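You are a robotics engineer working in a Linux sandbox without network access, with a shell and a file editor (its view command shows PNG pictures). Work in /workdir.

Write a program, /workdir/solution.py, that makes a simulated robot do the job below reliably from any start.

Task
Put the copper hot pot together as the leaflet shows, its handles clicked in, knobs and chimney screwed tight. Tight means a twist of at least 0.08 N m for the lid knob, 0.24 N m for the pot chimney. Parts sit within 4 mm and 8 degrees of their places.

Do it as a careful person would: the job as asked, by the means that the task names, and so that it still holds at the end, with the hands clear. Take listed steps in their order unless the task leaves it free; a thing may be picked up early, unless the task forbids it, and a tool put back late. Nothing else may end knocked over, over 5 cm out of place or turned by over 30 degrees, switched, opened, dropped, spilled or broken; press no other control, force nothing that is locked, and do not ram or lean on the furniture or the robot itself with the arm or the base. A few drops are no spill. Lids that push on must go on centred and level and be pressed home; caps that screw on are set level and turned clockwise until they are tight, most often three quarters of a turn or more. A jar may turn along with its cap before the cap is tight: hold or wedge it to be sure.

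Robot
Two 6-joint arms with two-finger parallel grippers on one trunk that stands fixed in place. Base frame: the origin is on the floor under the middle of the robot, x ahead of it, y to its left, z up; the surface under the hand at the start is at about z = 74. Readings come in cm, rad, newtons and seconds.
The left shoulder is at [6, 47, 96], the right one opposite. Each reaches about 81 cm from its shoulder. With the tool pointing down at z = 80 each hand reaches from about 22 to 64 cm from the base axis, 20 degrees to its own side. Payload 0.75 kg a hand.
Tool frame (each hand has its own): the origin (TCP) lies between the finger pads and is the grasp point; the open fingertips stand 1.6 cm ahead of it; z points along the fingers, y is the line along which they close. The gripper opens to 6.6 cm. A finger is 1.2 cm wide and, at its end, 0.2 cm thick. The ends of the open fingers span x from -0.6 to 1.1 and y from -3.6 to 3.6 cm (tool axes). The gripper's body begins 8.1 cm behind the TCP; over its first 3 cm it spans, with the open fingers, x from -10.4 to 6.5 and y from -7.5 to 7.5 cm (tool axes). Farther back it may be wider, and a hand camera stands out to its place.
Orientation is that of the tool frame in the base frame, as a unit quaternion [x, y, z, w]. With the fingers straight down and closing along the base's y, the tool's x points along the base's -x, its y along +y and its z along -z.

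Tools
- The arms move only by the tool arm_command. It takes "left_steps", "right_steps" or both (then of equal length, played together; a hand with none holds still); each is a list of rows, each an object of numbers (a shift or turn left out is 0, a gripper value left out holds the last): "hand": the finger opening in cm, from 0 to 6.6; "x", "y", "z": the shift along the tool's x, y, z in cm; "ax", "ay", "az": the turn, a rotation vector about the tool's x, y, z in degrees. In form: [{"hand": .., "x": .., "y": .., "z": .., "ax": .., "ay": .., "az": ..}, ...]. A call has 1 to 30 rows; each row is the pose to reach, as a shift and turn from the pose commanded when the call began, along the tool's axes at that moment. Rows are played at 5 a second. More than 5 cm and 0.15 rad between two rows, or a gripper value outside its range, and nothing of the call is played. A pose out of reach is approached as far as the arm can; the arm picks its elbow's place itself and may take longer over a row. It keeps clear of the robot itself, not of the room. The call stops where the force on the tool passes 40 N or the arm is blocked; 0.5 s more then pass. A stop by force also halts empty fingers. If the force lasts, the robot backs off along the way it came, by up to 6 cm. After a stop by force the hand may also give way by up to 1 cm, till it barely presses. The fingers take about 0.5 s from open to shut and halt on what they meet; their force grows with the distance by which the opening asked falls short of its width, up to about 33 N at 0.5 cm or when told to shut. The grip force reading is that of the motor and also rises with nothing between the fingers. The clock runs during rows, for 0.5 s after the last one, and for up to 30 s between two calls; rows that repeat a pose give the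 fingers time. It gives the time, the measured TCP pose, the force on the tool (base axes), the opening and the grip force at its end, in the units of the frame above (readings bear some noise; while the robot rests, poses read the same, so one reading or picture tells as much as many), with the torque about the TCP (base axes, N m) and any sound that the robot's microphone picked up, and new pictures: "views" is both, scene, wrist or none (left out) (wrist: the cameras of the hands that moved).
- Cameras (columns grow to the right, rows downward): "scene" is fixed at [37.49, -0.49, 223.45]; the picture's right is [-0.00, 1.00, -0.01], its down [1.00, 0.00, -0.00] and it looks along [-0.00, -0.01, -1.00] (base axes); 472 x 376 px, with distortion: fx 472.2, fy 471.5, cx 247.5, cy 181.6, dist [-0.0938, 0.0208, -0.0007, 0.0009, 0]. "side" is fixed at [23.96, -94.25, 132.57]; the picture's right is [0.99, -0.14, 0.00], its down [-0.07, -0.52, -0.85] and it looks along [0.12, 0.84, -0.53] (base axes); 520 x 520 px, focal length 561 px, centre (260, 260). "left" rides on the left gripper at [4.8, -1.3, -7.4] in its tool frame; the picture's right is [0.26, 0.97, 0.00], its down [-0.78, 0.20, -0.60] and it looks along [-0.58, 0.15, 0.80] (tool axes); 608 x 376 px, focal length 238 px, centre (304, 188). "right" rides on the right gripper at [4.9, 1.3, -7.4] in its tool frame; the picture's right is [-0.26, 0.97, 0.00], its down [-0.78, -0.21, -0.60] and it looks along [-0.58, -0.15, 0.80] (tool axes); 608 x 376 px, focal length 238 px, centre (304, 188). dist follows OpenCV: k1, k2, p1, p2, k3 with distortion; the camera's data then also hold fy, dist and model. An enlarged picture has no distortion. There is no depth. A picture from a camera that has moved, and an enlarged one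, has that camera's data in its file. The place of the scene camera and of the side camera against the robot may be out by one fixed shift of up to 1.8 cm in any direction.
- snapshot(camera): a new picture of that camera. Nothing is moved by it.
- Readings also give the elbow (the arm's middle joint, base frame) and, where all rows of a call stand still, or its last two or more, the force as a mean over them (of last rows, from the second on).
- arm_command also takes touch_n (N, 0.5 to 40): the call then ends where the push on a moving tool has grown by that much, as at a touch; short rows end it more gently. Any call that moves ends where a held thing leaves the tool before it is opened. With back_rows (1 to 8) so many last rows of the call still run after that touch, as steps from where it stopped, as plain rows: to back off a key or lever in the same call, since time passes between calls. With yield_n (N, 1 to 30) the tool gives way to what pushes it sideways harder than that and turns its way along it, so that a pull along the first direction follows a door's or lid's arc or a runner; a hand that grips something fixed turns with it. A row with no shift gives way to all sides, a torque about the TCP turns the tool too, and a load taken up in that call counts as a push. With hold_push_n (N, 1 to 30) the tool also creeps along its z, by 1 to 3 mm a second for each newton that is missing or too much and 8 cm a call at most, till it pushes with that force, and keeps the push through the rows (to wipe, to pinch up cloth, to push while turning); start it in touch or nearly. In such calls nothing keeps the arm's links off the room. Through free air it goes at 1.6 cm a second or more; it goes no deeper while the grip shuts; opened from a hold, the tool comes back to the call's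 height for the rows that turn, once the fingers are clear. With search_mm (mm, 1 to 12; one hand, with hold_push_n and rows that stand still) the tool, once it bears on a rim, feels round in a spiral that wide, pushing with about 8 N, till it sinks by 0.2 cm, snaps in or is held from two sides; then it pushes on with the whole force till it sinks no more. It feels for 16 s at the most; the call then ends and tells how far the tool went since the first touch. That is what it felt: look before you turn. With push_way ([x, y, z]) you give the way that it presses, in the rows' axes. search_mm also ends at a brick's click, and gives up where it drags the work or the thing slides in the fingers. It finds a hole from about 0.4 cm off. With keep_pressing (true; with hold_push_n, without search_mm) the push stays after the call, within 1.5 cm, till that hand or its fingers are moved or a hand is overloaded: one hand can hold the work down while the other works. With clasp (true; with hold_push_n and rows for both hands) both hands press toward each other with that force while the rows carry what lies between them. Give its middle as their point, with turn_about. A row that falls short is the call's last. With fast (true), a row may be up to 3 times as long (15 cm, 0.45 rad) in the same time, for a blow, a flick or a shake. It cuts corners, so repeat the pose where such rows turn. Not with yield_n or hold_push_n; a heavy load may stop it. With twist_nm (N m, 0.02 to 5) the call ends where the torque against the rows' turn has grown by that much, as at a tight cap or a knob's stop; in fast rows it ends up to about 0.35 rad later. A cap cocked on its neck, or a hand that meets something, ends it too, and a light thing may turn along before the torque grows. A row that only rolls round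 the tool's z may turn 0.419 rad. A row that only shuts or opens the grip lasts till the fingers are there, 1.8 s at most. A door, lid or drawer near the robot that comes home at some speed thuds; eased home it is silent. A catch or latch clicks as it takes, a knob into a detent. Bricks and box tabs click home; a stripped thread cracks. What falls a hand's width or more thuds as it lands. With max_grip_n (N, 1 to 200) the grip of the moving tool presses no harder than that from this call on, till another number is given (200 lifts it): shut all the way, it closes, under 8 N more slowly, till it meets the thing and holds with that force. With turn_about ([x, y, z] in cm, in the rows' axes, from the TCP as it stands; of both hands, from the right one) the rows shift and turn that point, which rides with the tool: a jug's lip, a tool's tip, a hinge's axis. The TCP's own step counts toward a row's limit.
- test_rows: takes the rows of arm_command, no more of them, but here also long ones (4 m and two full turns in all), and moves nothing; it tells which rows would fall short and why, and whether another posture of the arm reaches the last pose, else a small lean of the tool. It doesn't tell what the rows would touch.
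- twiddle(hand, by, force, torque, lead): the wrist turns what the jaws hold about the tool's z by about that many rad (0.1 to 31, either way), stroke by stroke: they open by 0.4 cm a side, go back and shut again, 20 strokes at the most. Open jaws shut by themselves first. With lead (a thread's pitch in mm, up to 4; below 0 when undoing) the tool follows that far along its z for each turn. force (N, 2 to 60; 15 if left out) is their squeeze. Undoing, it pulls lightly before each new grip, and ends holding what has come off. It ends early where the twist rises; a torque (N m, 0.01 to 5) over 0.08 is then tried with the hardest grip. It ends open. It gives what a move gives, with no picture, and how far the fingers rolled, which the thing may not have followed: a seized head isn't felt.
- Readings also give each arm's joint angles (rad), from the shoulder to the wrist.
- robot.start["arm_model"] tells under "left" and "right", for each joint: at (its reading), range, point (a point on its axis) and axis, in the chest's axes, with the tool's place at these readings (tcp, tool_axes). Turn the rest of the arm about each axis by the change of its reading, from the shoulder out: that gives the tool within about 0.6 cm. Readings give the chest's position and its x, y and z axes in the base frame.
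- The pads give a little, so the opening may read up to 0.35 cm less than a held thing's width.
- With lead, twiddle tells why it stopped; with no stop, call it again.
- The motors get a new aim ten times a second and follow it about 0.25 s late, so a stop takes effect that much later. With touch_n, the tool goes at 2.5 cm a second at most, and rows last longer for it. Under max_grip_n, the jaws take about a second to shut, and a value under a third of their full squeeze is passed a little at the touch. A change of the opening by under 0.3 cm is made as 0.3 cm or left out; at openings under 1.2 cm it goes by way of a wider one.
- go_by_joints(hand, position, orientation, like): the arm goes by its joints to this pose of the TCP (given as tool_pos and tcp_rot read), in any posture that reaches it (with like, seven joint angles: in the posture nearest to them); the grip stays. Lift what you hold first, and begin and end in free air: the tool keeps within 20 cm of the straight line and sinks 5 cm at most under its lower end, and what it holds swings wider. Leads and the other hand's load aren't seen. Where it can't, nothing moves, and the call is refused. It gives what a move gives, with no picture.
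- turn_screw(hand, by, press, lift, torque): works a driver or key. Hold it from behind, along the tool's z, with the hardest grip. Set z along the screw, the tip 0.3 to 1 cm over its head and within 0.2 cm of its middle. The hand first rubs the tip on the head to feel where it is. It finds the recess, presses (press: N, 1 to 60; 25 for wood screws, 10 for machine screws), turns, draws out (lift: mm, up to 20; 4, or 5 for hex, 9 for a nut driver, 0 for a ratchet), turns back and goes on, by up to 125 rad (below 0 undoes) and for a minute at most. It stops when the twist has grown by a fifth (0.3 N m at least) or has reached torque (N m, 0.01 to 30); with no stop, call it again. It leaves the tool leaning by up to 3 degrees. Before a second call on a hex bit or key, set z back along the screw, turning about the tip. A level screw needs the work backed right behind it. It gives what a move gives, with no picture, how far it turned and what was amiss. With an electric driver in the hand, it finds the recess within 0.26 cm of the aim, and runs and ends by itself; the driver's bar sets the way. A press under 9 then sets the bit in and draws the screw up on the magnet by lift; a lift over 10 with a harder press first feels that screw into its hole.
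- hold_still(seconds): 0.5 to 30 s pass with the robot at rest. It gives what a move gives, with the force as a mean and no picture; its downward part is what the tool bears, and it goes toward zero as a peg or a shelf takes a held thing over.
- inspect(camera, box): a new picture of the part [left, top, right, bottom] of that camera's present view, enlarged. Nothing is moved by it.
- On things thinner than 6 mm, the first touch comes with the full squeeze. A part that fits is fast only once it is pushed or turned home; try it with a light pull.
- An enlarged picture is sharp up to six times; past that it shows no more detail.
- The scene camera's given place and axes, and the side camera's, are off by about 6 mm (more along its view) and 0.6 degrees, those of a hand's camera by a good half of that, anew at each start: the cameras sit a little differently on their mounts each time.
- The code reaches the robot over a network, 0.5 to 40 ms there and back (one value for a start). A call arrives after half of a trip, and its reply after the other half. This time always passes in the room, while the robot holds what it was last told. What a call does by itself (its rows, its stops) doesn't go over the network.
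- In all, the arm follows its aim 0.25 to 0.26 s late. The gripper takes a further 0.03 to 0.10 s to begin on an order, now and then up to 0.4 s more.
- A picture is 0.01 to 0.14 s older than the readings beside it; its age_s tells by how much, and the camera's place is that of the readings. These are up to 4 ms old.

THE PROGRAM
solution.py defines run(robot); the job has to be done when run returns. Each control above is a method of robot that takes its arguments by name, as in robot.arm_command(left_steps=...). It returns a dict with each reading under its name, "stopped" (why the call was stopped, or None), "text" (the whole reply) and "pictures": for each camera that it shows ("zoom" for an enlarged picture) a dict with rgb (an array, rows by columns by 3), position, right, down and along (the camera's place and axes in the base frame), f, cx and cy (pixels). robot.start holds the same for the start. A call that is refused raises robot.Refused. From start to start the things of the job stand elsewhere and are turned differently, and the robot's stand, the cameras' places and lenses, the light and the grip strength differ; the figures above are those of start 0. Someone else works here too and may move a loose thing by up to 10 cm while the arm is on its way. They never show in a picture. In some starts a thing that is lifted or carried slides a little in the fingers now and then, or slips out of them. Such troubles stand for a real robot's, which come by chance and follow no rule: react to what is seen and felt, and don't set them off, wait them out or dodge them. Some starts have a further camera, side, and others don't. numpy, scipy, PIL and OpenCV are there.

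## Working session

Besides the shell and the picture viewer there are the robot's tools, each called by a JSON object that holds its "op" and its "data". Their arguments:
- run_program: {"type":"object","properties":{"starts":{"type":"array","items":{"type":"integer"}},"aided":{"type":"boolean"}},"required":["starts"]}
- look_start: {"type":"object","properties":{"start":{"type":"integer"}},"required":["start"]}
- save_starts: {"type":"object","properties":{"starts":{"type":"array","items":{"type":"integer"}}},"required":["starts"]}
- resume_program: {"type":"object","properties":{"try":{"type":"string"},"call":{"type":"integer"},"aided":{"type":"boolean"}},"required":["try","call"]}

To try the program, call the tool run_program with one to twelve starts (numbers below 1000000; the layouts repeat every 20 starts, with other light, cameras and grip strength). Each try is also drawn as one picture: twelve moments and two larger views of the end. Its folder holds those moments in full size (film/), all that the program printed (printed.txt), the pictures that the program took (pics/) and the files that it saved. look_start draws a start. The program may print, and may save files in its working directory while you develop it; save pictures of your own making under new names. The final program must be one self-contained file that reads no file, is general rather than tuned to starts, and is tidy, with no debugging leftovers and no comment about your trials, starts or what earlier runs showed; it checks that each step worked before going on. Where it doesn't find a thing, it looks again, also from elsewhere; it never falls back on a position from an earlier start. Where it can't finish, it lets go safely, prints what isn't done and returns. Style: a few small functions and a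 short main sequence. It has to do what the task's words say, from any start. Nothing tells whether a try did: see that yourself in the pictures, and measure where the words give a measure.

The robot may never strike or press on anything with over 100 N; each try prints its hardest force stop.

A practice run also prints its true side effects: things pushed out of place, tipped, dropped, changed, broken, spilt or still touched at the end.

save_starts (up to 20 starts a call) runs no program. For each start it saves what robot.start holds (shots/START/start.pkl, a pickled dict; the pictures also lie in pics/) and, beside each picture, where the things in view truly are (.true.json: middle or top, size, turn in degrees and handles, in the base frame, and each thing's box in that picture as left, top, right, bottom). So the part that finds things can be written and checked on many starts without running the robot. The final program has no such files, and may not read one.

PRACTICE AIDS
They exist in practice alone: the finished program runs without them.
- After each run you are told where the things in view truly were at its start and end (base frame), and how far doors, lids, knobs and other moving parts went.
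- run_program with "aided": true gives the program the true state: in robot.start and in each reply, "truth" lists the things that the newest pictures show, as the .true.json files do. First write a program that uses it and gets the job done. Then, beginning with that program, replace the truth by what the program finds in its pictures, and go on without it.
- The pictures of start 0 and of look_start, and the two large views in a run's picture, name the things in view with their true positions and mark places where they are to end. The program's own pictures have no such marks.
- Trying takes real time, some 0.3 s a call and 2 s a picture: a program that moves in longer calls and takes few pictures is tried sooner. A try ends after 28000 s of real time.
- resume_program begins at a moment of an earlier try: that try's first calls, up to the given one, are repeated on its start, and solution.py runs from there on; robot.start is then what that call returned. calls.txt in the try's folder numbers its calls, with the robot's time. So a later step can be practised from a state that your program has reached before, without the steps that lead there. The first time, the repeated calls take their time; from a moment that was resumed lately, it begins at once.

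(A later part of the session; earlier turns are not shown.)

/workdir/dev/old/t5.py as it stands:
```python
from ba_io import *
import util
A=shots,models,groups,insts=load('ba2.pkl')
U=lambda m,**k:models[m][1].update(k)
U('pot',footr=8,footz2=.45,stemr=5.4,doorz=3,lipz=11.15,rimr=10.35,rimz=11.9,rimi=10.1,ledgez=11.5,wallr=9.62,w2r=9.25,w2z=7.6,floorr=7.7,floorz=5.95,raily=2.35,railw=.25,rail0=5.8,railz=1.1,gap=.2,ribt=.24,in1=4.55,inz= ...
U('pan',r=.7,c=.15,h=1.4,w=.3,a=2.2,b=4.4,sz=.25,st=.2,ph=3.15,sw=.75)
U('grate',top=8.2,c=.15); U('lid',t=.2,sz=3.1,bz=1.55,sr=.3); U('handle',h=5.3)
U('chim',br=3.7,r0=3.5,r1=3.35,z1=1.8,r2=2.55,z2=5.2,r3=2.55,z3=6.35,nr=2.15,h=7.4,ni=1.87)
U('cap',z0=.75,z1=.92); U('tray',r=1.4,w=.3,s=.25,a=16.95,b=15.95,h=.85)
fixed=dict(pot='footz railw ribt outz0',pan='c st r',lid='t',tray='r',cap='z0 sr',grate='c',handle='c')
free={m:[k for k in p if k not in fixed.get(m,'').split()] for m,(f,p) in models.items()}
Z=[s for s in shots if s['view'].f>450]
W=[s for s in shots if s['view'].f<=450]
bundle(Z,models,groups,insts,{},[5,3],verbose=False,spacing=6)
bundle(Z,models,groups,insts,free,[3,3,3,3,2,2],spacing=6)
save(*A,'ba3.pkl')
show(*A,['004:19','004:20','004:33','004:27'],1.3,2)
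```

```bash
cd /workdir; cat dev/c_vision.py dev/d_arm.py
```

```text
# ---------------------------------------------------------------- pictures

def camera_of(picture):
    return frame_of([picture[k] for k in ("right", "down", "along")], picture["position"])


class View:
    """A picture with its colour gradients; eye is the camera that took it."""

    def __init__(self, picture, eye, offset=np.eye(4)):
        self.rgb, self.eye, self.offset = np.ascontiguousarray(picture["rgb"], np.uint8), eye, offset
        self.f, self.centre = picture["f"], np.array([picture["cx"], picture["cy"]]) - .5
        self.size = np.array(self.rgb.shape[1::-1])
        if "dist" in picture:
            lens = [np.array([[self.f, 0, self.centre[0]], [0, fy, self.centre[1]], [0, 0, 1]])
                    for fy in (picture["fy"], self.f)]
            self.rgb = cv2.undistort(self.rgb, lens[0], np.array(picture["dist"], float), None, lens[1])
        self.light = cv2.GaussianBlur(np.log(self.rgb.astype(np.float32) + 25), (0, 0), 1.)
        self.dx, self.dy = [cv2.Sobel(self.light, cv2.CV_32F, *d, scale=1 / 8) for d in ((1, 0), (0, 1))]
        self.grain, self.fields = max(float(np.median(norm(self.dx, axis=2))), .002), {}

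    @property
    def camera(self):
        return self.eye.pose @ self.offset

    def pixels(self, local):
        return self.f * local[..., :2] / np.maximum(local[..., 2:], .1) + self.centre.astype(local.dtype)

    def project(self, points):
        return self.pixels(apply(inv(self.camera), points))

    def hidden(self, local, solids):
        """Which points (camera frame) lie behind a face of the solids."""
        uv, covered = self.pixels(local).astype(np.float32), np.zeros(len(local), bool)
        for corners in solids if len(local) else ():
            corners = corners[(corners[..., 2].min(1) > .3) & (corners[..., 2].min(1) < local[:, 2].max())]
            flat = self.pixels(corners)
            low, high = flat.min(1).astype(np.float32), flat.max(1).astype(np.float32)
            near = np.flatnonzero(((low < uv.max(0)) & (high > uv.min(0))).all(1))
            left = np.flatnonzero(~covered)
            u, v = uv[left, :1], uv[left, 1:]
            i, k = np.nonzero((u > low[near, 0]) & (u < high[near, 0]) & (v > low[near, 1]) & (v < high[near, 1]))
            i, k = left[i], near[k]
            d = flat[k] - uv[i, None]
            share = d[:, [1, 2, 0], 0] * d[:, [2, 0, 1], 1] - d[:, [1, 2, 0], 1] * d[:, [2, 0, 1], 0]
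            share /= share.sum(1, keepdims=True) + 1e-12
            nearness = (share / corners[k, :, 2]).sum(1)
            covered[i[(share > 1e-6).all(1) & (nearness * (local[i, 2] - .06) > 1)]] = True
        return covered

    def solid(self, shape, T):
        return apply(inv(self.camera) @ T, shape.points)[shape.faces]

    def outline(self, shape, T, solids, spacing=5.):
        """Visible points on a shape's lines, each with a second one a little farther along, in the shape's frame."""
        seen = inv(self.camera) @ T
        lines = shape.points[shape.lines(inv(seen)[:3, 3])]
        lines = lines[apply(seen, lines)[..., 2].min(1) > 1]
        length = np.minimum(norm(np.diff(self.pixels(apply(seen, lines)), axis=1)[:, 0], axis=1), 1000)
        total = np.r_[0, np.cumsum(length)]
        places = np.arange(spacing / 2, total[-1], spacing)
        k = np.searchsorted(total, places) - 1
        along = lines[k, 1] - lines[k, 0]
        points = lines[k, 0] + along * ((places - total[k]) / length[k])[:, None]
        marks = np.stack([points, points + .05 * along / norm(along, axis=1, keepdims=True)], 1)
        uv = self.pixels(apply(seen, points))
        marks = marks[((uv > 4) & (uv < self.size - 5)).all(1)]
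        return marks[~self.hidden(apply(seen, marks[:, 0]), solids)]

    def trace(self, marks):
        """The pixels of marks (camera frame), and the normals of their lines there."""
        uv = self.pixels(marks)
        along = uv[..., 1, :] - uv[..., 0, :]
        normal = np.stack([-along[..., 1], along[..., 0]], -1)
        return uv[..., 0, :], normal / (np.hypot(normal[..., :1], normal[..., 1:]) + 1e-9)

    def edges_across(self, uv, normal, reach):
        """The clearest picture edges along each normal: their offsets and their strengths (0 to 1)."""
        steps = np.arange(-reach - 1, reach + 2)
        along = normal[:, ::-1] * (1, -1)
        gx = gy = 0
        for side in (-2, 0, 2):
            grid = ((uv + side * along)[:, None] + steps[:, None] * normal[:, None]).astype(np.float32)
            gx = gx + cv2.remap(self.dx, grid, None, cv2.INTER_LINEAR) / 3
            gy = gy + cv2.remap(self.dy, grid, None, cv2.INTER_LINEAR) / 3
        across, aslant = [norm(gx * w[:, :1, None] + gy * w[:, 1:, None], axis=2) for w in (normal, along)]
        before, here, after = across[:, :-2], across[:, 1:-1], across[:, 2:]
        height = np.where((here > before) & (here >= after), np.maximum(here - 2 * aslant[:, 1:-1], 0), 0)
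        offset = steps[1:-1] + np.clip((after - before) / (2 * np.maximum(2 * here - before - after, 1e-9)), -.5, .5)
        best = np.argsort(-height, axis=1)[:, :2 + reach // 2]
        height = np.take_along_axis(height, best, 1) / self.grain
        return np.take_along_axis(offset, best, 1), height ** 2 / (height ** 2 + 9) * (height / (height + 6)) ** .5

    def field(self, blur):
        """The way that the picture's edges run near each pixel, as the cosine and sine of twice its angle."""
        if blur not in self.fields:
            xx, yy, xy = (self.dx ** 2).sum(2), (self.dy ** 2).sum(2), (self.dx * self.dy).sum(2)
            field = np.dstack([xx - yy, 2 * xy]) / (xx + yy + (4 * self.grain) ** 2)[..., None]
            field = cv2.GaussianBlur(field, (0, 0), blur) * max(1., .7 * blur)
            field /= np.maximum(1, norm(field, axis=2, keepdims=True))
            self.fields[blur] = np.pad(field, ((1, 1), (1, 1), (0, 0)))
        return self.fields[blur]

    def agreement(self, marks, poses, blur=1., most=300):
        """How well the marks' lines meet picture edges (up to 1), for each of these poses of their frame."""
        if len(marks) < 6:
            return np.zeros(len(poses))
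        marks, scores = marks[::len(marks) // most + 1].reshape(-1, 3).astype(np.float32), []
        seen = (inv(self.camera) @ poses).astype(np.float32)
        for batch in np.array_split(seen, len(seen) * len(marks) // 100000 + 1):
            local = marks @ batch[:, :3, :3].transpose(0, 2, 1) + batch[:, None, :3, 3]
            uv, normal = self.trace(local.reshape(len(batch), -1, 2, 3))
            u, v = [np.clip(uv[..., k] + 1.5, 0, self.size[k] + 1).astype(int) for k in (0, 1)]
            field, nx, ny = self.field(blur)[v, u], normal[..., 0], normal[..., 1]
            scores.append((field[..., 0] * (nx * nx - ny * ny) + 2 * field[..., 1] * nx * ny).mean(1))
        return np.concatenate(scores)

    def search(self, marks, T, doubt, count=1500):
        """The motion in the frame of T, within its doubt (a covariance), that lays the marks best on the picture."""
        root, best = np.linalg.cholesky(doubt), np.zeros((1, 6))
        for share, blur in ((1.2, 5.), (.4, 3.), (.2, 2.), (.08, 1.)):
            tries = np.r_[best, best[chance.integers(len(best), size=count)] + share * chance.normal(size=(count, 6))]
            steps = tries @ root.T
            score = self.agreement(marks, T @ pose(steps[:, :3], steps[:, 3:]), blur) - .002 * (tries ** 2).sum(1)
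            best = tries[np.argsort(-score)[:count // 50]]
        return root @ best[0]

    def evidence(self, marks, T, reach):
        """For each mark: how it moves across its line with a motion in the frame of T, and the edges near it."""
        seen = inv(self.camera) @ T
        local = apply(seen, marks)
        uv, normal = self.trace(local)
        depth = np.maximum(local[:, 0, 2:], .5)
        pull = np.c_[normal, -(normal * local[:, 0, :2]).sum(1, keepdims=True) / depth] * self.f / depth @ seen[:3, :3]
        return np.c_[pull, np.radians(np.cross(marks[:, 0], pull))], *self.edges_across(uv, normal, reach)


def settle(J, offsets, strength, known, guess, widths):
    """Least squares in which each point takes the edges near it, more and more narrowly."""
    x = np.zeros(J.shape[1])
    for width in widths:
        liking = strength * np.exp(-.5 * ((offsets - (J @ x)[:, None]) / width) ** 2)
        total = liking.sum(1) + 1e-9
        weight = total / (total + .25) / (4 * width) ** 2
        information = J.T @ (J * weight[:, None]) + known
        x = np.linalg.solve(information, J.T @ (weight * (liking * offsets).sum(1) / total) + known @ guess)
    return x, information


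# ---------------------------------------------------------------- the arms

JOINTS = [0, 1, 3, 4, 5, 6]
LEVER = np.array([1, 1, 1, 10, 10, 10.])
STIFFNESS = np.array([43, 265, 227, 78, 37, 10.4])
# A joint rests off its aim (mrad) by its sag, and trails it by its friction; both grow with the reach of the
# upper arm, the forearm and the hand (columns: constant, then per cm of each).
SAG = np.array([[0, 0, 0, 0], [.08, .523, .464, .266], [.04, 0, .256, -.084], [0, 0, 0, 0], [-.57, 0, 0, .274], [0, 0, 0, 0]])
DRAG = np.array([[3.2, 0, 0, 0], [8.4, .28, .2, .13], [7.3, 0, 0, 0], [1.6, 0, 0, 0], [2.5, 0, 0, .03], [3, 0, 0, 0]])
STIR = np.array([1.4, 1.3, 3, .5, 1.7, 1]) / 1000


class Arm:
    """An arm with its soft joints; errors holds those of its joint angles, of its foot's place and of its tool."""

    def __init__(self, robot, side):
        self.robot, self.side = robot, side
        start, model = robot.start, robot.start["arm_model"][side]
        chest = frame_of(start["chest axes"], start["chest position"])
        self.zero, self.pivots = np.array(model["at"])[JOINTS], apply(chest, model["point"])[JOINTS]
        axes = np.array(model["axis"])[JOINTS] @ chest[:3, :3].T
        self.axes, self.home = axes / norm(axes, axis=1, keepdims=True), chest @ frame_of(model["tool_axes"], model["tcp"])
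        self.shoulder, self.mount = self.pivots[1], inv(self.home) @ camera_of(start["pictures"][side])
        self.errors, self.carrier, self.q, self.aim, self.load = np.zeros(15), None, self.zero, None, 0.
        self.note(start)

    def chain(self, q):
        """Tool poses, Jacobians and joint places for rows of joint angles, as the robot reckons them."""
        q = np.atleast_2d(q)
        turn, shift, axes, places = np.eye(3)[None], np.zeros((len(q), 3)), [], []
        for axis, pivot, angle in zip(self.axes, self.pivots, (q - self.zero).T):
            places.append(turn @ pivot + shift)
            turn = turn @ Rotation.from_rotvec(angle[:, None] * axis).as_matrix()
            shift = places[-1] - turn @ pivot
            axes.append(turn @ axis)
        T = np.tile(np.eye(4), (len(q), 1, 1))
        T[:, :3, :3], T[:, :3, 3] = turn, shift
        T, axes, places = T @ self.home, np.stack(axes, 1), np.stack(places, 1)
        return T, np.concatenate([np.cross(axes, T[:, None, :3, 3] - places), axes], 2).transpose(0, 2, 1), places

    def true_chain(self, q):
        T, J, places = self.chain(q + np.radians(self.errors[:6]))
        return pose(self.errors[6:9]) @ T @ pose(self.errors[9:12], self.errors[12:]), J, places + self.errors[6:9]

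    @property
    def pose(self):
        return self.true_chain(self.q)[0][0]

    def slopes(self):
        """How the tool moves with each of the errors."""
        T, J, places = [a[0] for a in self.true_chain(self.q)]
        return np.c_[np.r_[np.radians(np.cross(places, J[3:].T).T), J[3:]], np.eye(6, 3), adjoint(T)]

    def amend(self, step):
        self.errors = self.errors + step

    def solve(self, goals, q, chain=None, rounds=12, damping=.02):
        """Joint angles near q for rows of poses, and by how much they miss them."""
        q = np.atleast_2d(q) + np.zeros((len(goals), 6))
        for _ in range(rounds):
            T, J, _ = (chain or self.true_chain)(q)
            miss, J = gap_between(T, goals) * LEVER, J * LEVER[:, None]
            back = J.transpose(0, 2, 1)
            step = np.linalg.solve(back @ J + damping ** 2 * np.eye(6), back @ miss[..., None])[..., 0]
            q = q + step / np.maximum(1, abs(step[:, :5]).max(1, keepdims=True) / .4)
            q[:, 2] = np.maximum(q[:, 2], .3)
        return q, norm(miss, axis=1)

    def postures(self, goals):
        """The usual posture (elbow up, hand hanging) for rows of poses, and by how much it misses them."""
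        out = goals[:, :2, 3] - 20 * goals[:, :2, 2] - self.shoulder[:2]
        then = self.pivots[4, :2] - self.shoulder[:2]
        swing = wrap(np.arctan2(out[:, 1], out[:, 0]) - np.arctan2(then[1], then[0]), 2 * np.pi)
        q = np.tile([self.zero[0], .4, 1.6, 0, 1.1, 0], (len(goals), 1))
        q[:, 0] += swing * self.axes[0, 2]
        hand = np.swapaxes(self.true_chain(q)[0][:, :3, :3], 1, 2) @ goals[:, :3, :3]
        q[:, 5] = np.arctan2(hand[:, 1, 0] - hand[:, 0, 1], hand[:, 0, 0] + hand[:, 1, 1]) * np.sign(self.axes[5] @ self.home[:3, 2])
        q, miss = self.solve(goals, q, rounds=12, damping=.3)
        q[:, 5] = wrap(q[:, 5], 2 * np.pi)
        return q, miss

    def strain(self, goals):
        """How awkward these poses are: a stretched elbow, a straight wrist, or a joint near its end."""
        q, miss = self.postures(goals)
        over = lambda excess: np.maximum(excess, 0)
        return (100 * over(miss - .02) + 12 * over(1.25 - q[:, 2]) ** 2 + 25 * over(.65 - q[:, 4]) ** 2
                + 30 * over(abs(q[:, 5]) - 2.6) ** 2 + 30 * over(q[:, 4] - 1.9) ** 2 + 30 * over(q[:, 2] - 2.7) ** 2)

    def note(self, reply):
        """Takes in the readings of a reply."""
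        read = lambda name: np.array(reply[f"{self.side}_{name}"])
        T = pose(read("tool_pos"), Rotation.from_quat(read("tcp_rot")).as_rotvec(degrees=True))
        self.q = self.solve(T[None], read("joint angles")[JOINTS], self.chain, 3, .5)[0][0]
        self.gap, self.force, self.torque = float(read("finger_gap")), read("ft_force"), read("torque")

    def picture(self):
        picture = self.robot.snapshot(camera=self.side)["pictures"][self.side]
        self.q = self.solve((camera_of(picture) @ inv(self.mount))[None], self.q, self.chain, 3, .5)[0][0]
        return picture

    def lag(self, q, way, push):
        """How far the joints stay off their aims while they turn these ways (-1 to 1) and the tool pushes (N)."""
        T, J, places = self.chain(q)
        outward = np.cross(J[:, 3:, 1], (0, 0, 1))
        stations = np.stack([places[:, 1], places[:, 2], places[:, 4], T[:, :3, 3]], 1)
        reach = np.c_[np.ones(len(q)), (np.diff(stations, axis=1) * outward[:, None]).sum(2)]
        bent = (np.add(push, (0, 0, self.load))[..., None] * J[:, :3]).sum(1) / 100 / STIFFNESS
        return (reach @ SAG.T - way * (reach @ DRAG.T)) / 1000 - bent

    def call(self, control, **arguments):
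        reply = getattr(self.robot, control)(**arguments)
        self.note(reply)
        if reply["stopped"]:
            self.aim = None
        return reply

    def swing_to(self, goal):
        """Goes by the joints through free air, which also makes the commanded pose known."""
        q = self.postures(goal[None])[0]
        aim = self.chain(q)[0][0]
        self.call("go_by_joints", hand=self.side, position=aim[:3, 3].tolist(),
                  orientation=Rotation.from_matrix(aim[:3, :3]).as_quat().tolist(), like=np.insert(q[0], 2, 0).tolist())
        self.aim, self.aim_q = aim, q[0]

    def play(self, aims, rest=0, hand=None, **options):
        """Sends joint aims as rows."""
        aims = np.vstack([aims] + [aims[-1]] * rest)
        for part in np.split(aims, range(30, len(aims), 30)):
            poses = self.chain(part)[0]
            rows = [dict(zip(("x", "y", "z", "ax", "ay", "az", "hand"), [*D[:3, 3].tolist(), *turn_of(D).tolist()]
                             + [hand] * (hand is not None))) for D in inv(self.aim) @ poses]
            self.aim, self.aim_q = poses[-1], part[-1]
            reply = self.call("arm_command", **{self.side + "_steps": rows}, **options)
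            if reply["stopped"]:
                raise Mishap(f"the {self.side} arm stopped: {reply['stopped']}")
        return reply

    def follow(self, path, speed, rest=2, push=(0, 0, 0), **options):
        """Runs along rows of joint angles at a speed in cm/s, with each joint's aim ahead by its lag."""
        way = np.clip(np.diff(np.vstack([self.q, path]), axis=0) * len(path) / STIR, -1, 1)
        aims = np.vstack([self.aim_q, path - self.lag(path, way, push)])
        sent, meant = [gap_between(T[:-1], T[1:]) for T in (self.chain(aims)[0], self.chain(np.vstack([self.q, path]))[0])]
        rows = np.max([norm(sent[:, :3], axis=1) / 4.3, norm(sent[:, 3:], axis=1) / .13, norm(meant[:, :3], axis=1) * 5 / speed], 0)
        rows = np.r_[0, np.cumsum(rows + 1e-9)]
        times = np.linspace(0, rows[-1], int(rows[-1]) + 2)[1:]
        return self.play(np.array([np.interp(times, rows, a) for a in aims.T]).T, rest, **options)

    def line(self, q, end, count=12):
        """Joint angles between two postures that keep the tool on a straight line."""
        share = np.linspace(0, 1, count + 1)[:, None]
        path = q + share * (end - q)
        poses = self.true_chain(path)[0]
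        poses[:, :3, 3] = poses[0, :3, 3] + share * (poses[-1, :3, 3] - poses[0, :3, 3])
        return self.solve(poses[1:], path[1:], rounds=4, damping=.5)[0]

    def move(self, *goals, speed=18., **options):
        """Goes through the poses on straight lines."""
        q, path = self.q, []
        for goal in goals:
            near = norm(gap_between(self.true_chain(q)[0][0], goal) * LEVER) < 4
            end, miss = self.solve(goal[None], q, rounds=5, damping=.3) if near else self.postures(goal[None])
            if miss[0] > 1:
                raise Mishap(f"a pose is out of the {self.side} arm's reach")
            path.append(self.line(q, end[0]))
            q = end[0]
        return self.follow(np.vstack(path), speed, **options)

    def reach(self, goal, point=(0, 0, 0), within=.1, speed=10., tries=4, **options):
        """Goes to a pose and corrects till a point of the tool is there, sideways most of all."""
        for _ in range(tries):
            self.move(goal, speed=speed, **options)
            miss = norm((apply(goal, point) - apply(self.pose, point)) * (1, 1, .4))
            if miss < within:
                break
        return miss

    def grip(self, gap, rest=2, **options):
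        self.play(self.aim_q[None], rest, float(gap), **options)
```

```bash
cd /workdir; cat dev/e_world.py dev/f_survey.py
```

```text
# ---------------------------------------------------------------- what is known of the room

TABLE, TRAY = 74., 74.4
GRAIN = np.array([.012, .012, .012, .08, .08, .08])
WOBBLE = np.array([.03, .03, .03, .12, .12, .1])


class Thing:
    """A shape (or a camera) whose pose is known in the frame of what carries it."""

    def __init__(self, kind, local, carrier=None):
        self.kind, self.shape, self.local, self.carrier, self.placed = kind, SHAPES.get(kind), local, carrier, False

    @property
    def pose(self):
        return self.carrier.pose @ self.local if self.carrier else self.local

    def slopes(self):
        return adjoint(self.pose)

    def amend(self, step):
        self.local = self.local @ pose(step[:3], step[3:])


class World:
    """The arms, cameras and things, with one covariance for all their errors (a Kalman filter)."""

    def __init__(self, robot):
        self.robot, self.slots, self.doubt, self.things = robot, {}, np.zeros((0, 0)), []
        self.arms = self.left, self.right = Arm(robot, "left"), Arm(robot, "right")
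        self.overhead = self.add(Thing("camera", camera_of(robot.start["pictures"]["scene"])), [1.2, 1.2, 1.4, .5, .5, .5])
        for arm in self.arms:
            self.add(arm, [.9, .5, .6, 2.5, 1.8, 1.8, .6, .3, .2, .08, .08, .1, .3, .3, .5])
            arm.eye = self.add(Thing("camera", arm.mount, arm), [.25, .25, .35, .3, .3, .3])
            arm.fingers, arm.last_look = self.add(Thing("fingers", np.eye(4), arm), np.zeros(6)), arm.q

    def add(self, member, spread):
        self.slots[member] = np.arange(len(spread)) + len(self.doubt)
        self.doubt = np.pad(self.doubt, (0, len(spread)))
        self.blur(member, spread)
        if getattr(member, "shape", None):
            self.things.append(member)
        return member

    def blur(self, member, spread):
        k = self.slots[member][-len(spread):]
        self.doubt[k, k] += np.square(spread)

    def hand_over(self, thing, carrier, T, spread):
        """The thing is now at T on a new carrier (None is the table)."""
        thing.carrier, thing.local = carrier, inv(carrier.pose) @ T if carrier else T
        self.doubt[self.slots[thing]] = self.doubt[:, self.slots[thing]] = 0
        self.blur(thing, spread)

    def all(self, kind):
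        return [thing for thing in self.things if thing.kind == kind]

    def slopes(self, thing, eye):
        """How a thing moves, in its own frame and as seen by a camera, with each of the errors."""
        slopes = np.zeros((6, len(self.doubt)))
        for member, sign in ((thing, 1), (eye, -1)):
            while member:
                slopes[:, self.slots[member]] += sign * member.slopes()
                member = member.carrier
        return adjoint(inv(thing.pose)) @ slopes

    def gain(self, things, eye):
        slopes = np.vstack([self.slopes(thing, eye) for thing in things])
        doubt = slopes @ self.doubt @ slopes.T + np.diag(np.tile(GRAIN ** 2, len(things)))
        return slopes, doubt, self.doubt @ slopes.T @ inv(doubt)

    def amend(self, step):
        for member, k in self.slots.items():
            member.amend(step[k])

    def outlines(self, view, things, most=350):
        """The visible marks of those of the things that show."""
        arm = view.eye.carrier
        if arm:
            arm.fingers.shape = Shape(*finger_pieces(arm.gap))
        solids = [view.solid(thing.shape, thing.pose) for thing in ([arm.fingers] if arm else []) + self.things]
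        marks = {thing: view.outline(thing.shape, thing.pose, solids, 6. if thing.shape.radius > 9 else 4.) for thing in things}
        if arm and arm.fingers in marks:
            marks[arm.fingers] = marks[arm.fingers][marks[arm.fingers][:, 0, 2] > -3.3]
        return {thing: m[::len(m) // most + 1] for thing, m in marks.items() if len(m) >= 8}

    def refine(self, view, things, sought=(), reaches=(6, 3, 3)):
        """Fits the things to a picture, after a search for each (leader, followers, count) of sought.

        Returns how well each one agrees with the picture."""
        total = np.zeros(len(self.doubt))
        for leader, group, count in sought:
            marks = [apply(inv(leader.pose) @ thing.pose, m) for thing, m in self.outlines(view, group).items()]
            if marks:
                _, doubt, gain = self.gain([leader], view.eye)
                step = gain @ view.search(np.vstack(marks), leader.pose, doubt, count)
                self.amend(step)
                total += step
        marks = self.outlines(view, things)
        for reach in reaches if marks else ():
            slopes, doubt, gain = self.gain(marks, view.eye)
            J, offsets, strength = zip(*[view.evidence(m, thing.pose, reach) for thing, m in marks.items()])
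            motion, information = settle(block_diag(*J), np.vstack(offsets), np.vstack(strength), inv(doubt),
                                         -slopes @ total, np.geomspace(reach / 2, max(.7, reach / 6), 8))
            step = gain @ (motion + slopes @ total) - total
            self.amend(step)
            total += step
        if marks:
            self.doubt -= gain @ (doubt - inv(information)) @ gain.T
            self.doubt = (self.doubt + self.doubt.T) / 2
        return {thing: view.agreement(m, thing.pose[None])[0] for thing, m in marks.items()}

    def hand_view(self, arm):
        view = View(arm.picture(), arm.eye)
        self.blur(arm, WOBBLE * min(1.5, .3 + 3 * norm(arm.q - arm.last_look) ** .5))
        arm.last_look = arm.q
        return view

    def overhead_view(self, T=None, half=(0, 0)):
        """The scene camera's picture, or an enlarged one of a rectangle about T."""
        whole = self.robot.start["pictures"]["scene"]
        if T is None:
            return View(self.robot.snapshot(camera="scene")["pictures"]["scene"], self.overhead)
        view = View(whole, self.overhead)
        uv = view.project(apply(T, lattice([-half[0], half[0]], [-half[1], half[1]], [0, 6])))
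        size = view.size * min(1, (np.ptp(uv, axis=0) / view.size).max())
        corner = np.clip((uv.min(0) + uv.max(0) - size) / 2, 0, view.size - size)
        picture = self.robot.inspect(camera="scene", box=np.r_[corner, corner + size].astype(int).tolist())["pictures"]["zoom"]
        return View(picture, self.overhead, inv(camera_of(whole)) @ camera_of(picture))


# ---------------------------------------------------------------- finding things with the scene camera

KIT = {"lid": 2, "pan": 1, "chimney": 1, "cap": 1, "pipe": 1, "charcoal": 1, "grate": 1, "knob": 2, "divider": 4, "handle": 2}
# The turn after which a thing looks the same from above, and the turn between two tries; the others are round.
TURNS = {"tray": (180, 3), "pot": (180, 6), "lid": (360, 10), "pan": (360, 8), "grate": (60, 20), "charcoal": (60, 15),
         "divider": (180, 10), "handle": (180, 15)}


def flat(xy, yaw=0.):
    """A spread for something that stands on the table."""
    return [xy, xy, .03, .1, .1, yaw]


def tints(view):
    return np.moveaxis(np.log(cv2.GaussianBlur(view.rgb.astype(np.float32), (0, 0), .8) + 6), 2, 0)


def cue(view, kind):
    """Where the top of a thin part may show (0 to 1): a handle's is golden, a divider's is a bright line."""
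    red, _, blue = tints(view)
    if kind == "handle":
        return np.clip((red - blue - np.median(red - blue) - .15) / .4, 0, 1)
    return np.clip((cv2.morphologyEx(blue, cv2.MORPH_TOPHAT, np.ones((7, 7))) - .15) / .6, 0, 1) * (kind == "divider")


def on_level(view, pixels, z):
    rays = np.c_[(pixels - view.centre) / view.f, np.ones(len(pixels))] @ view.camera[:3, :3].T
    return view.camera[:3, 3] + rays * (z - view.camera[2, 3]) / rays[:, 2:]


def silhouette(view, shape, T):
    mask = np.zeros(view.rgb.shape[:2], np.uint8)
    for face in np.round(view.pixels(view.solid(shape, T)) * 4).astype(np.int32):
        cv2.fillConvexPoly(mask, face, 1, shift=2)
    return mask


def erase(view, things):
    """Takes the edges that these things explain out of a picture."""
    for thing in things:
        mask = cv2.dilate(silhouette(view, thing.shape, thing.pose), np.ones((5, 5))) > 0
        view.dx[mask] = view.dy[mask] = 0
    view.fields = {}


def candidates(view, kind, T, half, count=1, step=.4, turns=None):
    """The poses within a rectangle about T where a shape fits the picture best, with their scores."""
    shape, (period, turn), hint = SHAPES[kind], turns or TURNS.get(kind, (1e-3, 1e-3)), cue(view, kind)
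    top = np.c_[np.linspace(-1, 1, 9) * (2.6 if kind == "divider" else 1.4), np.zeros(9), np.full(9, shape.points[:, 2].max() - .1)]
    wide = round(.8 * step * view.f / norm(view.camera[:3, 3] - T[:3, 3]) + .5)

    def score(poses, T, blur, most):
        uv = view.project(top @ poses[:, :3, :3].transpose(0, 2, 1) + poses[:, None, :3, 3]).astype(np.float32)
        lit = cv2.remap(cv2.dilate(hint, np.ones((blur, blur))), uv, None, cv2.INTER_LINEAR).mean(1)
        return view.agreement(view.outline(shape, T, [view.solid(shape, T)], 2.), poses, blur, most) + .7 * lit

    places, yaws = apply(T, lattice(span(half[0], step), span(half[1], step), [0])), np.arange(0, period, turn)
    tries, found = [pose(places, (0, 0, yaw)) for yaw in yaws], []
    scores = np.array([score(poses, at(*T[:3, 3], yaw), wide, 50 if len(places) > 200 else 400) for poses, yaw in zip(tries, yaws)])
    for _ in range(count):
        k, place = np.unravel_index(scores.argmax(), scores.shape)
        scores[:, norm(places - places[place], axis=1) < 2] = -1
        best = tries[k][place]
        for share in (1, .3):
            near = lattice(*[span(1.5 * step, .5 * step)] * 2, [0], [0], [0], span(turn, turn / 3)) * share
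            near = best @ pose(near[:, :3], near[:, 3:])
            fine = score(near, best, 1, 300)
            best = near[fine.argmax()]
        found.append((fine.max(), best))
    return found


def find_trays(world, view):
    red, green, blue = tints(view)
    green = np.minimum(green - red, 1.5 * (green - blue) + .15)
    mask = cv2.morphologyEx((green > .55 * np.percentile(green, 96)).astype(np.uint8), cv2.MORPH_OPEN, np.ones((2, 2)))
    mask = cv2.morphologyEx(mask, cv2.MORPH_CLOSE, np.ones((5, 5)))
    for outline in cv2.findContours(mask, cv2.RETR_EXTERNAL, cv2.CHAIN_APPROX_NONE)[0]:
        centre, sides, _ = cv2.minAreaRect(on_level(view, outline[:, 0], TRAY)[:, :2].astype(np.float32))
        if 28 < min(sides) and max(sides) < 38 and centre[0] > 25:
            world.add(Thing("tray", candidates(view, "tray", at(*centre, TABLE), (1.5, 1.5))[0][1]), flat(5, 5))


def find_front(world, view):
    """Where the table's front edge runs: the first long straight edge before the trays."""
    trays = np.array([tray.pose[:2, 3] for tray in world.all("tray")])
    marks = np.array([[(0, y, 0), (0, y + .05, 0)] for y in np.linspace(trays[:, 1].min(), trays[:, 1].max(), 120)])
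    tries = lattice(trays[:, 0].min() - np.arange(16, 26, .15), [0], [TABLE], [0], [0], span(3, .3))
    score = view.agreement(marks, pose(tries[:, :3], tries[:, 3:]))
    return tries[np.argmax(score > .9 * score.max()), 0]


def survey(world):
    """Finds the trays, the pot and the parts."""
    whole = world.overhead_view()
    find_trays(world, whole)
    trays = world.all("tray")
    views = [world.overhead_view(tray.pose, (18, 17)) for tray in trays]
    rough = candidates(whole, "pot", at(45, np.mean([tray.pose[1, 3] for tray in trays]), TABLE), (20, 20), 1, .6, (1, 1))[0][1]
    close = world.overhead_view(rough, (13, 13))
    world.pot = world.add(Thing("pot", candidates(close, "pot", rough, (2.4, 2.4))[0][1]), flat(5, 5))
    for view in [close] + views:
        world.refine(view, [world.pot] + trays, reaches=(4, 2))
    world.front = find_front(world, whole)
    plain = [copy.deepcopy(view, {id(view.eye): view.eye}) for view in views]
    for view in plain:
        erase(view, [world.pot])
    for kind, count in KIT.items():
        found = [one for view, tray in zip(plain, trays)
                 for one in candidates(view, kind, tray.pose @ at(z=TRAY - TABLE), (15.5, 14.5), count + 2)]
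        for score, T in sorted(found, key=lambda one: -one[0]):
            if score > .3 and len(world.all(kind)) < count and all(norm(T[:2, 3] - t.pose[:2, 3]) > 2.5 for t in world.all(kind)):
                world.add(Thing(kind, T), flat(4, 5)).score = score
        world.runner_up = getattr(world, "runner_up", {}); world.runner_up[kind] = sorted([f[0] for f in found])[::-1][count]
        for view in plain:
            erase(view, world.all(kind))
    for view in views:
        world.refine(view, world.things, reaches=(2, 2))
```

```bash
cd /workdir; cat dev/hooks.py dev/util.py dev/build.py dev/p_probe3.py dev/fake.py dev/t2.py
```

```text
# ================================================================ DEV HOOKS
import pickle as _pk, time as _tm, traceback as _tb
np.set_printoptions(precision=2, suppress=True, linewidth=170)
cv2.setNumThreads(1)
LOG = []
NCALL = [0]
def mark(tag, **k):
    LOG.append(dict(name='mark', tag=tag, n=NCALL[0], **k))
class Spy:
    def __init__(s, robot):
        s._r = robot; s.start = robot.start; s.Refused = robot.Refused; s.last = robot.start
        LOG.append(dict(name='start', tag='', reply=_pack(robot.start), n=0))
    def __getattr__(s, name):
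        def f(**k):
            r = getattr(s._r, name)(**k); NCALL[0] += 1; s.last = r
            LOG.append(dict(name=name, tag='', args=k, reply=_pack(r), n=NCALL[0], wall=_tm.time(), cpu=_tm.process_time()))
            return r
        return f
def _pack(r):
    r = dict(r)
    if r.get('pictures'):
        r['pictures'] = {c: {**p, 'rgb': None} for c, p in r['pictures'].items()}
    return r
_run = run
def run(robot):
    try:
        _run(Spy(robot))
    except BaseException:
        print(_tb.format_exc()[-900:])
    finally:
        _pk.dump(LOG, open('log.pkl', 'wb'))
import os
os.environ['OMP_NUM_THREADS']='1'; os.environ['OPENBLAS_NUM_THREADS']='1'
import sys,pickle,json,glob,time
sys.path[:0]=['/workdir/dev','/workdir']
for _p in sorted(glob.glob('/workdir/dev/[a-g]_*.py')): exec(compile(open(_p).read(),_p,'exec'))
cv2.setNumThreads(1)
from PIL import Image, ImageDraw
from mont import mont
np.set_printoptions(precision=2,suppress=True,linewidth=170)
def overlay(v,things,scale=2,occ=(),spacing=3,text='',gamma=.7,colour=(0,255,255)):
    """things, occ: lists of (shape, T)"""
    im=cv2.resize((255*(v.rgb/255.)**gamma).astype(np.uint8),None,fx=scale,fy=scale,interpolation=cv2.INTER_CUBIC)
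    solids=[v.solid(*a) for a in list(things)+list(occ)]
    for sh,T in things:
        m=v.outline(sh,T,solids,spacing)
        for u in v.project(apply(T,m[:,0])): cv2.circle(im,tuple(np.round(((u+.5)*scale-.5)*16).astype(int)),int(5*scale),colour,-1,cv2.LINE_AA,4)
    cv2.putText(im,str(text),(4,16),0,.5,(255,255,0),1)
    return Image.fromarray(im)
NAMES={'copper hot pot':'pot','ash pan':'pan','fire grate':'grate','charcoal stick':'charcoal','broth divider':'divider','half lid':'lid','draught pipe':'pipe','damper cap':'cap','loop handle':'handle','lid knob':'knob','pot chimney':'chimney'}
def truth_pose(t):
    n=NAMES[t['name']]; T=at(*t['centre'][:2],t['foot_top_z'][0],t['yaw'])
    if n=='lid': T=T@at(0,5.02)
    if n=='handle': T=T@at(yaw=90)
    return n,T
def truth_things(s):
    seen={}
    for f in glob.glob(f'/workdir/shots/{s%20}/pics/*.true.json'):
        for t in json.load(open(f))['things']: seen[t['name'],tuple(t['centre'])]=t
    return [truth_pose(seen[k]) for k in sorted(seen)]
class Lazy(dict):
    def __getitem__(s,k):
        if k=='rgb' and s.get('rgb') is None: return np.array(Image.open(s['file']).convert('RGB'))
        return dict.__getitem__(s,k)
def load(run):
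    L=pickle.load(open(f'/workdir/runs/{run}/log.pkl','rb'))
    files=sorted(glob.glob(f'/workdir/runs/{run}/pics/*.png'),key=lambda f:int(os.path.basename(f).split('_')[0]))
    need=[(l,c) for l in L[1:] for c in (l.get('reply',{}).get('pictures') or {})]
    later=files[len(files)-len(need):]
    for (l,c),f in zip(need,later):
        p=l['reply']['pictures'][c]=Lazy(l['reply']['pictures'][c],file=f)
        if p.get('rgb') is not None and p['rgb'].ndim<3: p['rgb']=cv2.imdecode(p['rgb'],1)
    P=L[0]['reply'].get('pictures') or {}
    for c in P: P[c]=Lazy(P[c],file=f'/workdir/runs/{run}/pics/000_{c}.png',rgb=None)
    return L
class Stub:
    def __init__(s,start): s.start=start
import sys
parts=sys.argv[1:]
open('/workdir/solution.py','w').write(''.join(open(f'/workdir/dev/{p}.py').read() for p in parts))


def run(robot):
    w = World(robot)
    truth = {}
    for t in robot.start['truth']: truth.setdefault(t['name'], []).append(t)
    for a, y in ((w.left, 1), (w.right, -1)):
        a.swing_to(hand_pose((11, 27 * y, 105), -90 * y))
    w.overhead_view()
    for t in robot.last['truth']: truth.setdefault(t['name'], []).append(t)
    g, l, p = [at(*truth[k][0]['centre'][:2], 74, truth[k][0]['yaw']) for k in ('fire grate', 'loop handle', 'copper hot pot')]
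    lids = np.mean([t['centre'] for t in truth['half lid'][-2:]], 0)
    trays = {w.right: g @ at(yaw=90) @ at(10.6, -10.3), w.left: at(lids[0] - 3.5, lids[1] + 5, 74)}
    for T in trays.values(): w.overhead_view(T, (18, 17))
    w.overhead_view(p, (13, 13))
    for a, T in trays.items():
        a.move(hand_pose((T[0, 3] - 14, T[1, 3], 96), 0), hand=6.6); a.picture()
        a.grip(2.); a.picture()
        a.move(hand_pose((T[0, 3] - 4, T[1, 3], 92), 90 * np.sign(T[1, 3])), hand=6.6); a.picture()
        a.move(hand_pose((T[0, 3] - 8, T[1, 3], 97), 0))
    for turn in (0, 180):
        G = p @ at(yaw=turn) @ hand_pose((0, -20, 14), 90)
        cost = [a.strain(G[None])[0] for a in w.arms]
        mark('door', turn=turn, cost=cost)
        if min(cost) < 4:
            a = w.arms[int(np.argmin(cost))]; back = a.pose
            a.move(at(0, 0, 7) @ G, G); a.picture(); a.move(at(0, 0, 7) @ G, back)
import pickle,sys,numpy as np
sys.path.insert(0,'/workdir')
import solution as S
class Fake:
    class Refused(Exception): pass
    def __init__(s,n):
        s.start=pickle.load(open(f'/workdir/shots/{n}/start.pkl','rb')); s.A={h:S.Arm(s,h) for h in('left','right')}; s.r=dict(s.start); s.t=0
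        import json,glob
        s.start['truth']=[t for f in glob.glob(f'/workdir/shots/{n}/pics/*.true.json') for t in json.load(open(f))['things']]
    def put(s,h,T):
        a=s.A[h]; q,m=a.solve(T[None],a.q); assert m[0]<.05,m; a.q=q[0]; a.aim=T
        assert (abs(q[0,3:])<3.05).all(),q
        s.r[h+'_tool_pos']=T[:3,3]; s.r[h+'_tcp_rot']=S.Rotation.from_matrix(T[:3,:3]).as_quat(); s.r[h+'_joint angles']=np.insert(q[0],2,0)
    def go_by_joints(s,hand,position,orientation,like):
        s.A[hand].q=np.array(like)[S.JOINTS]; s.put(hand,S.frame_of(S.Rotation.from_quat(orientation).as_matrix().T,position)); return dict(s.r)
    def arm_command(s,**k):
        for h in s.A:
            T0=P=s.A[h].aim
            for r in k.get(h+'_steps',[]):
                T=T0@S.pose([r[a] for a in 'xyz'],[r['a'+a] for a in 'xyz']); g=S.gap_between(P,T); P=T; s.t+=.2
                assert S.norm(g[:3])<5 and S.norm(g[3:])<.15,g
                s.put(h,T)
        s.t+=.5
        return dict(s.r)
    def snapshot(s,camera): return {}
    def inspect(s,camera,box): return {}
if __name__=='__main__':
    f=Fake(0); S.run(f); print(f.t)
import sys
sys.path.insert(0,'dev')
from util import *
run=lambda s:f'{9+s//10:03d}_start{s}'
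def surveyed(s):
    L=load(run(s)); w=World(Stub(L[0]['reply']))
    whole=L[3]['reply']['pictures']['scene']
    def ov(T=None,half=None):
        if T is None: return View(whole,w.overhead)
        k=6 if half[0]<15 else 4 if T[1,3]<0 else 5
        p=L[k]['reply']['pictures']['zoom']; return View(p,w.overhead,inv(camera_of(whole))@camera_of(p))
    w.overhead_view=ov; survey(w); del w.overhead_view; return w,L
if __name__=='__main__':
  for s in map(int,sys.argv[1:]):
    t0=time.time(); w,L=surveyed(s); tt=truth_things(s); E=[]; line=''
    for t in w.things:
        c=[T for n,T in tt if n==t.kind]
        if c:
            T=min(c,key=lambda T:norm(T[:2,3]-t.pose[:2,3])); P=TURNS.get(t.kind,(1e-3,))[0]
            E.append((t.kind,t.pose[:2,3],T[:2,3],wrap(yaw_of(t.pose)-yaw_of(T),P) if t.kind not in('grate','charcoal') else 0))
    A=np.array([np.r_[e[1],1] for e in E]); B=np.array([e[2] for e in E]); k=norm(A[:,:2]-B,axis=1)<5
    R=norm(A@np.linalg.lstsq(A[k],B[k],rcond=None)[0]-B,axis=1)
    bad=[(e[0],round(float(r),1),round(float(e[3]))) for e,r in zip(E,R) if r>.45 or abs(e[3])>4]
    low={k:(round(min([t.score for t in w.all(k)]+[9]),2),round(float(w.runner_up[k]),2)) for k in KIT}
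    print(s,len(w.things),'front %.1f'%(w.front+np.median(B[:,0]-A[:,0])),bad,' '.join(f'{k} {a:.2f}/{b:.2f}' for k,(a,b) in low.items() if a-b<.2),'%.0fs'%(time.time()-t0),flush=True)
    w.robot=w.left.robot=w.right.robot=None; pickle.dump(w,open(f'/tmp/world{s}.pkl','wb'))
```

View /workdir/start0/pics/000_side.png

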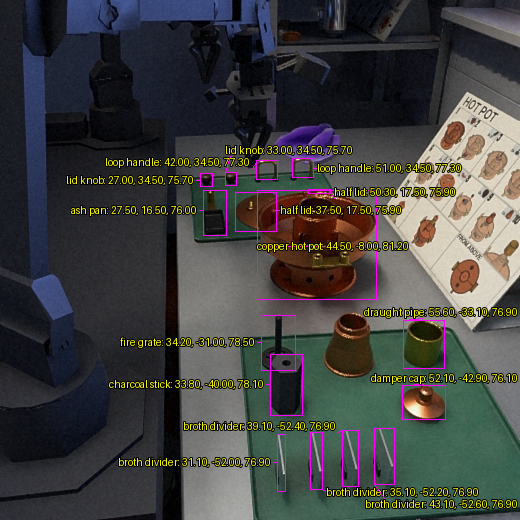

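```bash
cd /workdir; ls pics | head -50; ls runs; ls runs/009_start0 runs/009_start0/pics; ls /tmp/world*; cat shots/0/pics/000_scene.true.json | head -c 1800; cat dev/t3.py dev/t4.py dev/t5.py
```

```text
all_scene.png
m.png
m0.png
m1.png
m10.png
m2.png
002_start1
003_start0
004_start0
005_start0
005_start3
006_start0
006_start16
006_start3
007_start0
007_start1
007_start10
007_start14
007_start16
007_start18
007_start4
007_start8
008_start2
009_start0
009_start1
009_start2
009_start3
009_start4
009_start5
009_start6
009_start7
009_start8
009_start9
010_start10
010_start11
010_start12
010_start13
010_start14
010_start15
010_start16
010_start17
010_start18
010_start19
runs/009_start0:
calls.txt
film
film.png
log.pkl
pics
printed.txt
solution.py

runs/009_start0/pics:
000_left.json
000_left.png
000_right.json
000_right.png
000_scene.json
000_scene.png
000_side.json
000_side.png
003_scene.json
003_scene.png
004_zoom.json
004_zoom.png
005_zoom.json
005_zoom.png
006_zoom.json
006_zoom.png
008_right.json
008_right.png
010_right.json
010_right.png
013_right.json
013_right.png
017_left.json
017_left.png
020_left.json
020_left.png
022_left.json
022_left.png
026_right.json
026_right.png
/tmp/world0.pkl
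/tmp/world1.pkl
/tmp/world10.pkl
/tmp/world11.pkl
/tmp/world12.pkl
/tmp/world13.pkl
/tmp/world14.pkl
/tmp/world15.pkl
/tmp/world16.pkl
/tmp/world17.pkl
/tmp/world18.pkl
/tmp/world19.pkl
/tmp/world2.pkl
/tmp/world3.pkl
/tmp/world4.pkl
/tmp/world5.pkl
/tmp/world6.pkl
/tmp/world7.pkl
/tmp/world8.pkl
/tmp/world9.pkl
{"time_s": 0.0, "things": [{"name": "copper hot pot", "centre": [44.5, -8.0, 81.2], "size": [24.6, 20.8, 14.5], "yaw": -90.0, "tilt": 0, "foot_top_z": [74.0, 88.5], "box": [179, 174, 261, 245]}, {"name": "ash pan", "centre": [27.5, 16.5, 76.0], "size": [4.4, 16.0, 3.2], "yaw": -180.0, "tilt": 0, "foot_top_z": [74.4, 77.6], "box": [274, 150, 326, 160]}, {"name": "fire grate", "centre": [34.2, -31.0, 78.5], "size": [4.9, 5.2, 8.2], "yaw": -93.0, "tilt": 0, "foot_top_z": [74.4, 82.6], "box": [141, 167, 157, 183]}, {"name": "charcoal stick", "centre": [33.8, -40.0, 78.1], "size": [3.6, 4.1, 7.5], "yaw": -93.0, "tilt": 0, "foot_top_z": [74.4, 81.9], "box": [108, 166, 127, 180]}, {"name": "broth divider", "centre": [31.1, -52.0, 76.9], "size": [5.5, 0.3, 5.1], "yaw": -93.0, "tilt": 0, "foot_top_z": [74.4, 79.5], "box": [69, 164, 92, 166]}, {"name": "broth divider", "centre": [35.1, -52.2, 76.9], "size": [5.5, 0.3, 5.1], "yaw": -93.0, "tilt": 0, "foot_top_z": [74.4, 79.5]}, {"name": "broth divider", "centre": [39.1, -52.4, 76.9], "size": [5.5, 0.3, 5.1], "yaw": -93.0, "tilt": 0, "foot_top_z": [74.4, 79.5], "box": [68, 190, 91, 192]}, {"name": "broth divider", "centre": [43.1, -52.6, 76.9], "size": [5.5, 0.3, 5.1], "yaw": -93.0, "tilt": 0, "foot_top_z": [74.4, 79.5], "box": [68, 202, 90, 205]}, {"name": "half lid", "centre": [37.5, 17.5, 75.9], "size": [19.9, 9.8, 3.1], "yaw": -90.0, "tilt": 0, "foot_top_z": [74.4, 77.5], "box": [271, 169, 334, 200]}, {"name": "half lid",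 "centre": [50.3, 17.5, 75.9], "size": [19.9, 9.8, 3.1], "yaw": -90.0, "tilt": 0, "foot_top_z": [74.4, 77.5], "box": [271, 209, 335, 241]}, {"name": "draught pipe", "centre": [55.6, -33.1, 76.9], "size": [5.1, 5.1, 5.0], "yaw": -93.0, "tilt": 0, "foot_top_z": [74.4, 79.4], "box": [131, 234, 151, 253]}, {"name":import sys
sys.path.insert(0,'dev')
from util import *
run=lambda s:f'{9+s//10:03d}_start{s}'
M=pickle.load(open('dev/mounts.pkl','rb'))
def shots(L,w):
    for l in L[7:]:
        r=l.get('reply')
        if not r: continue
        if 'left_tool_pos' in r:
            for a in w.arms: a.note(r)
        for a in w.arms:
            if a.side in (r.get('pictures') or {}):
                class R: snapshot=staticmethod(lambda camera:r)
                a.robot=R; yield a,w.hand_view(a)
if __name__=='__main__':
  ims=[]
  for s in map(int,sys.argv[1:]):
    L=load(run(s)); w=pickle.load(open(f'/tmp/world{s}.pkl','rb')); n={}; t0=time.time(); line=f'{s} '
    for t in w.things:
        if t.kind!='tray': w.blur(t,flat(.1,1))
    for a,v in shots(L,w):
        n[a]=n.get(a,0)+1
        tray=min(w.all('tray'),key=lambda t:norm(t.pose[:3,3]-a.pose[:3,3]))
        if n[a]<=2: f=w.refine(v,[a.fingers],[(a.fingers,[a.fingers],500)]*(n[a]==1),(6,4,3))[a.fingers]
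        before=a.pose
        sc=w.refine(v,w.things,[(tray,w.things,5000)]*(n[a]==1))
        D=inv(before)@a.pose
        line+=f'| {a.side[0]}{n[a]} %.2f %.1f %.1f '%(np.mean(list(sc.values())),norm(D[:3,3]),norm(turn_of(D)))
        if n[a]==2: line+=f'f%.2f d%.1fmm '%(f,10*norm(apply(inv(a.eye.local),[0,0,.5])-apply(inv(a.mount@M[s,a.side]),[0,0,.5])))
        if n[a]==3: ims.append(overlay(v,[(t.shape,t.pose) for t in w.things+[a.fingers]],1.5,spacing=5,text=f'{s} '+' '.join(f'{t.kind[:3]}{x:.2f}' for t,x in sc.items())))
        if n[a]>=4:
            P=w.pot.pose; o=[overlay(v,[(w.pot.shape,P)],1.5,spacing=5)]; pickle.dump((v.rgb,v.camera,P),open(f'/tmp/door{s}{a.side}.pkl','wb'))
    print(line,'%.0fs'%(time.time()-t0),flush=True)
  mont(ims[:4],f'pics/m{sys.argv[1]}.png',2,1)
import sys
sys.path.insert(0,'dev')
from util import *
from t3 import shots,run,M
ims=[]
for s in map(int,sys.argv[1:]):
    L=load(run(s)); w=World(Stub(L[0]['reply'])); n={}; line=f'{s} '
    for a,v in shots(L,w):
        n[a]=n.get(a,0)+1
        if n[a]>3: continue
        f=w.refine(v,[a.fingers],[(a.fingers,[a.fingers],600)]*(n[a]==1),(6,4,3))[a.fingers]
        c=apply(inv(a.eye.local),[0,0,.5]); line+='| %.2f %.1f '%(f,10*norm(c-apply(inv(a.mount@M[s,a.side]),[0,0,.5])))
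        if n[a]==3: line+=str((np.sqrt(np.diag(w.doubt))[w.slots[a.eye]]).round(2))+str(turn_of(inv(a.mount)@a.eye.local).round(1))
    print(line)
import sys
sys.path.insert(0,'dev')
from util import *
from t3 import shots,run
R=[]
for s in range(20):
    L=load(run(s)); w=pickle.load(open(f'/tmp/world{s}.pkl','rb'))
    for t in w.things: w.blur(t,flat(.05,.5))
    a,v=next(shots(L,w)); w.refine(v,[a.fingers],[(a.fingers,[a.fingers],600)]); sc=w.refine(v,w.things,[(min(w.all('tray'),key=lambda t:t.pose[1,3]),w.things,5000)])
    solids=[v.solid(t.shape,t.pose) for t in w.things+[a.fingers]]; r,g,b=tints(v)
    for d in w.all('divider'):
        T=d.pose
        if np.sin(np.radians(yaw_of(T)))>0: T=T@at(yaw=180)
        side=np.sign(apply(inv(T),v.camera[:3,3])[1]); out=[]
        for im,P in((r+g+b,lattice([.9,1.2,1.5,1.8],[.4*side],[.2,.4,.6])),(2*g-r-b,np.array([(x,.2*side,z) for x,z in((2.4,.3),(2.4,.6),(2.4,.9),(2.2,.4),(2.2,.7))]))):
            P=apply(T,np.r_[P,P*(-1,1,1)]); uv=v.project(P).astype(np.float32)
            if v.hidden(apply(inv(v.camera),P),solids).any() or (uv<0).any(): out.append(np.nan); continue
            x=cv2.remap(im,uv[None],None,cv2.INTER_LINEAR).reshape(2,-1).mean(1); out.append(x[0]-x[1])
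        R.append(out+[sc.get(d,np.nan)])
R=np.array(R)
for k in range(3): print(np.sort(R[:,k][~np.isnan(R[:,k])]).round(2))
```

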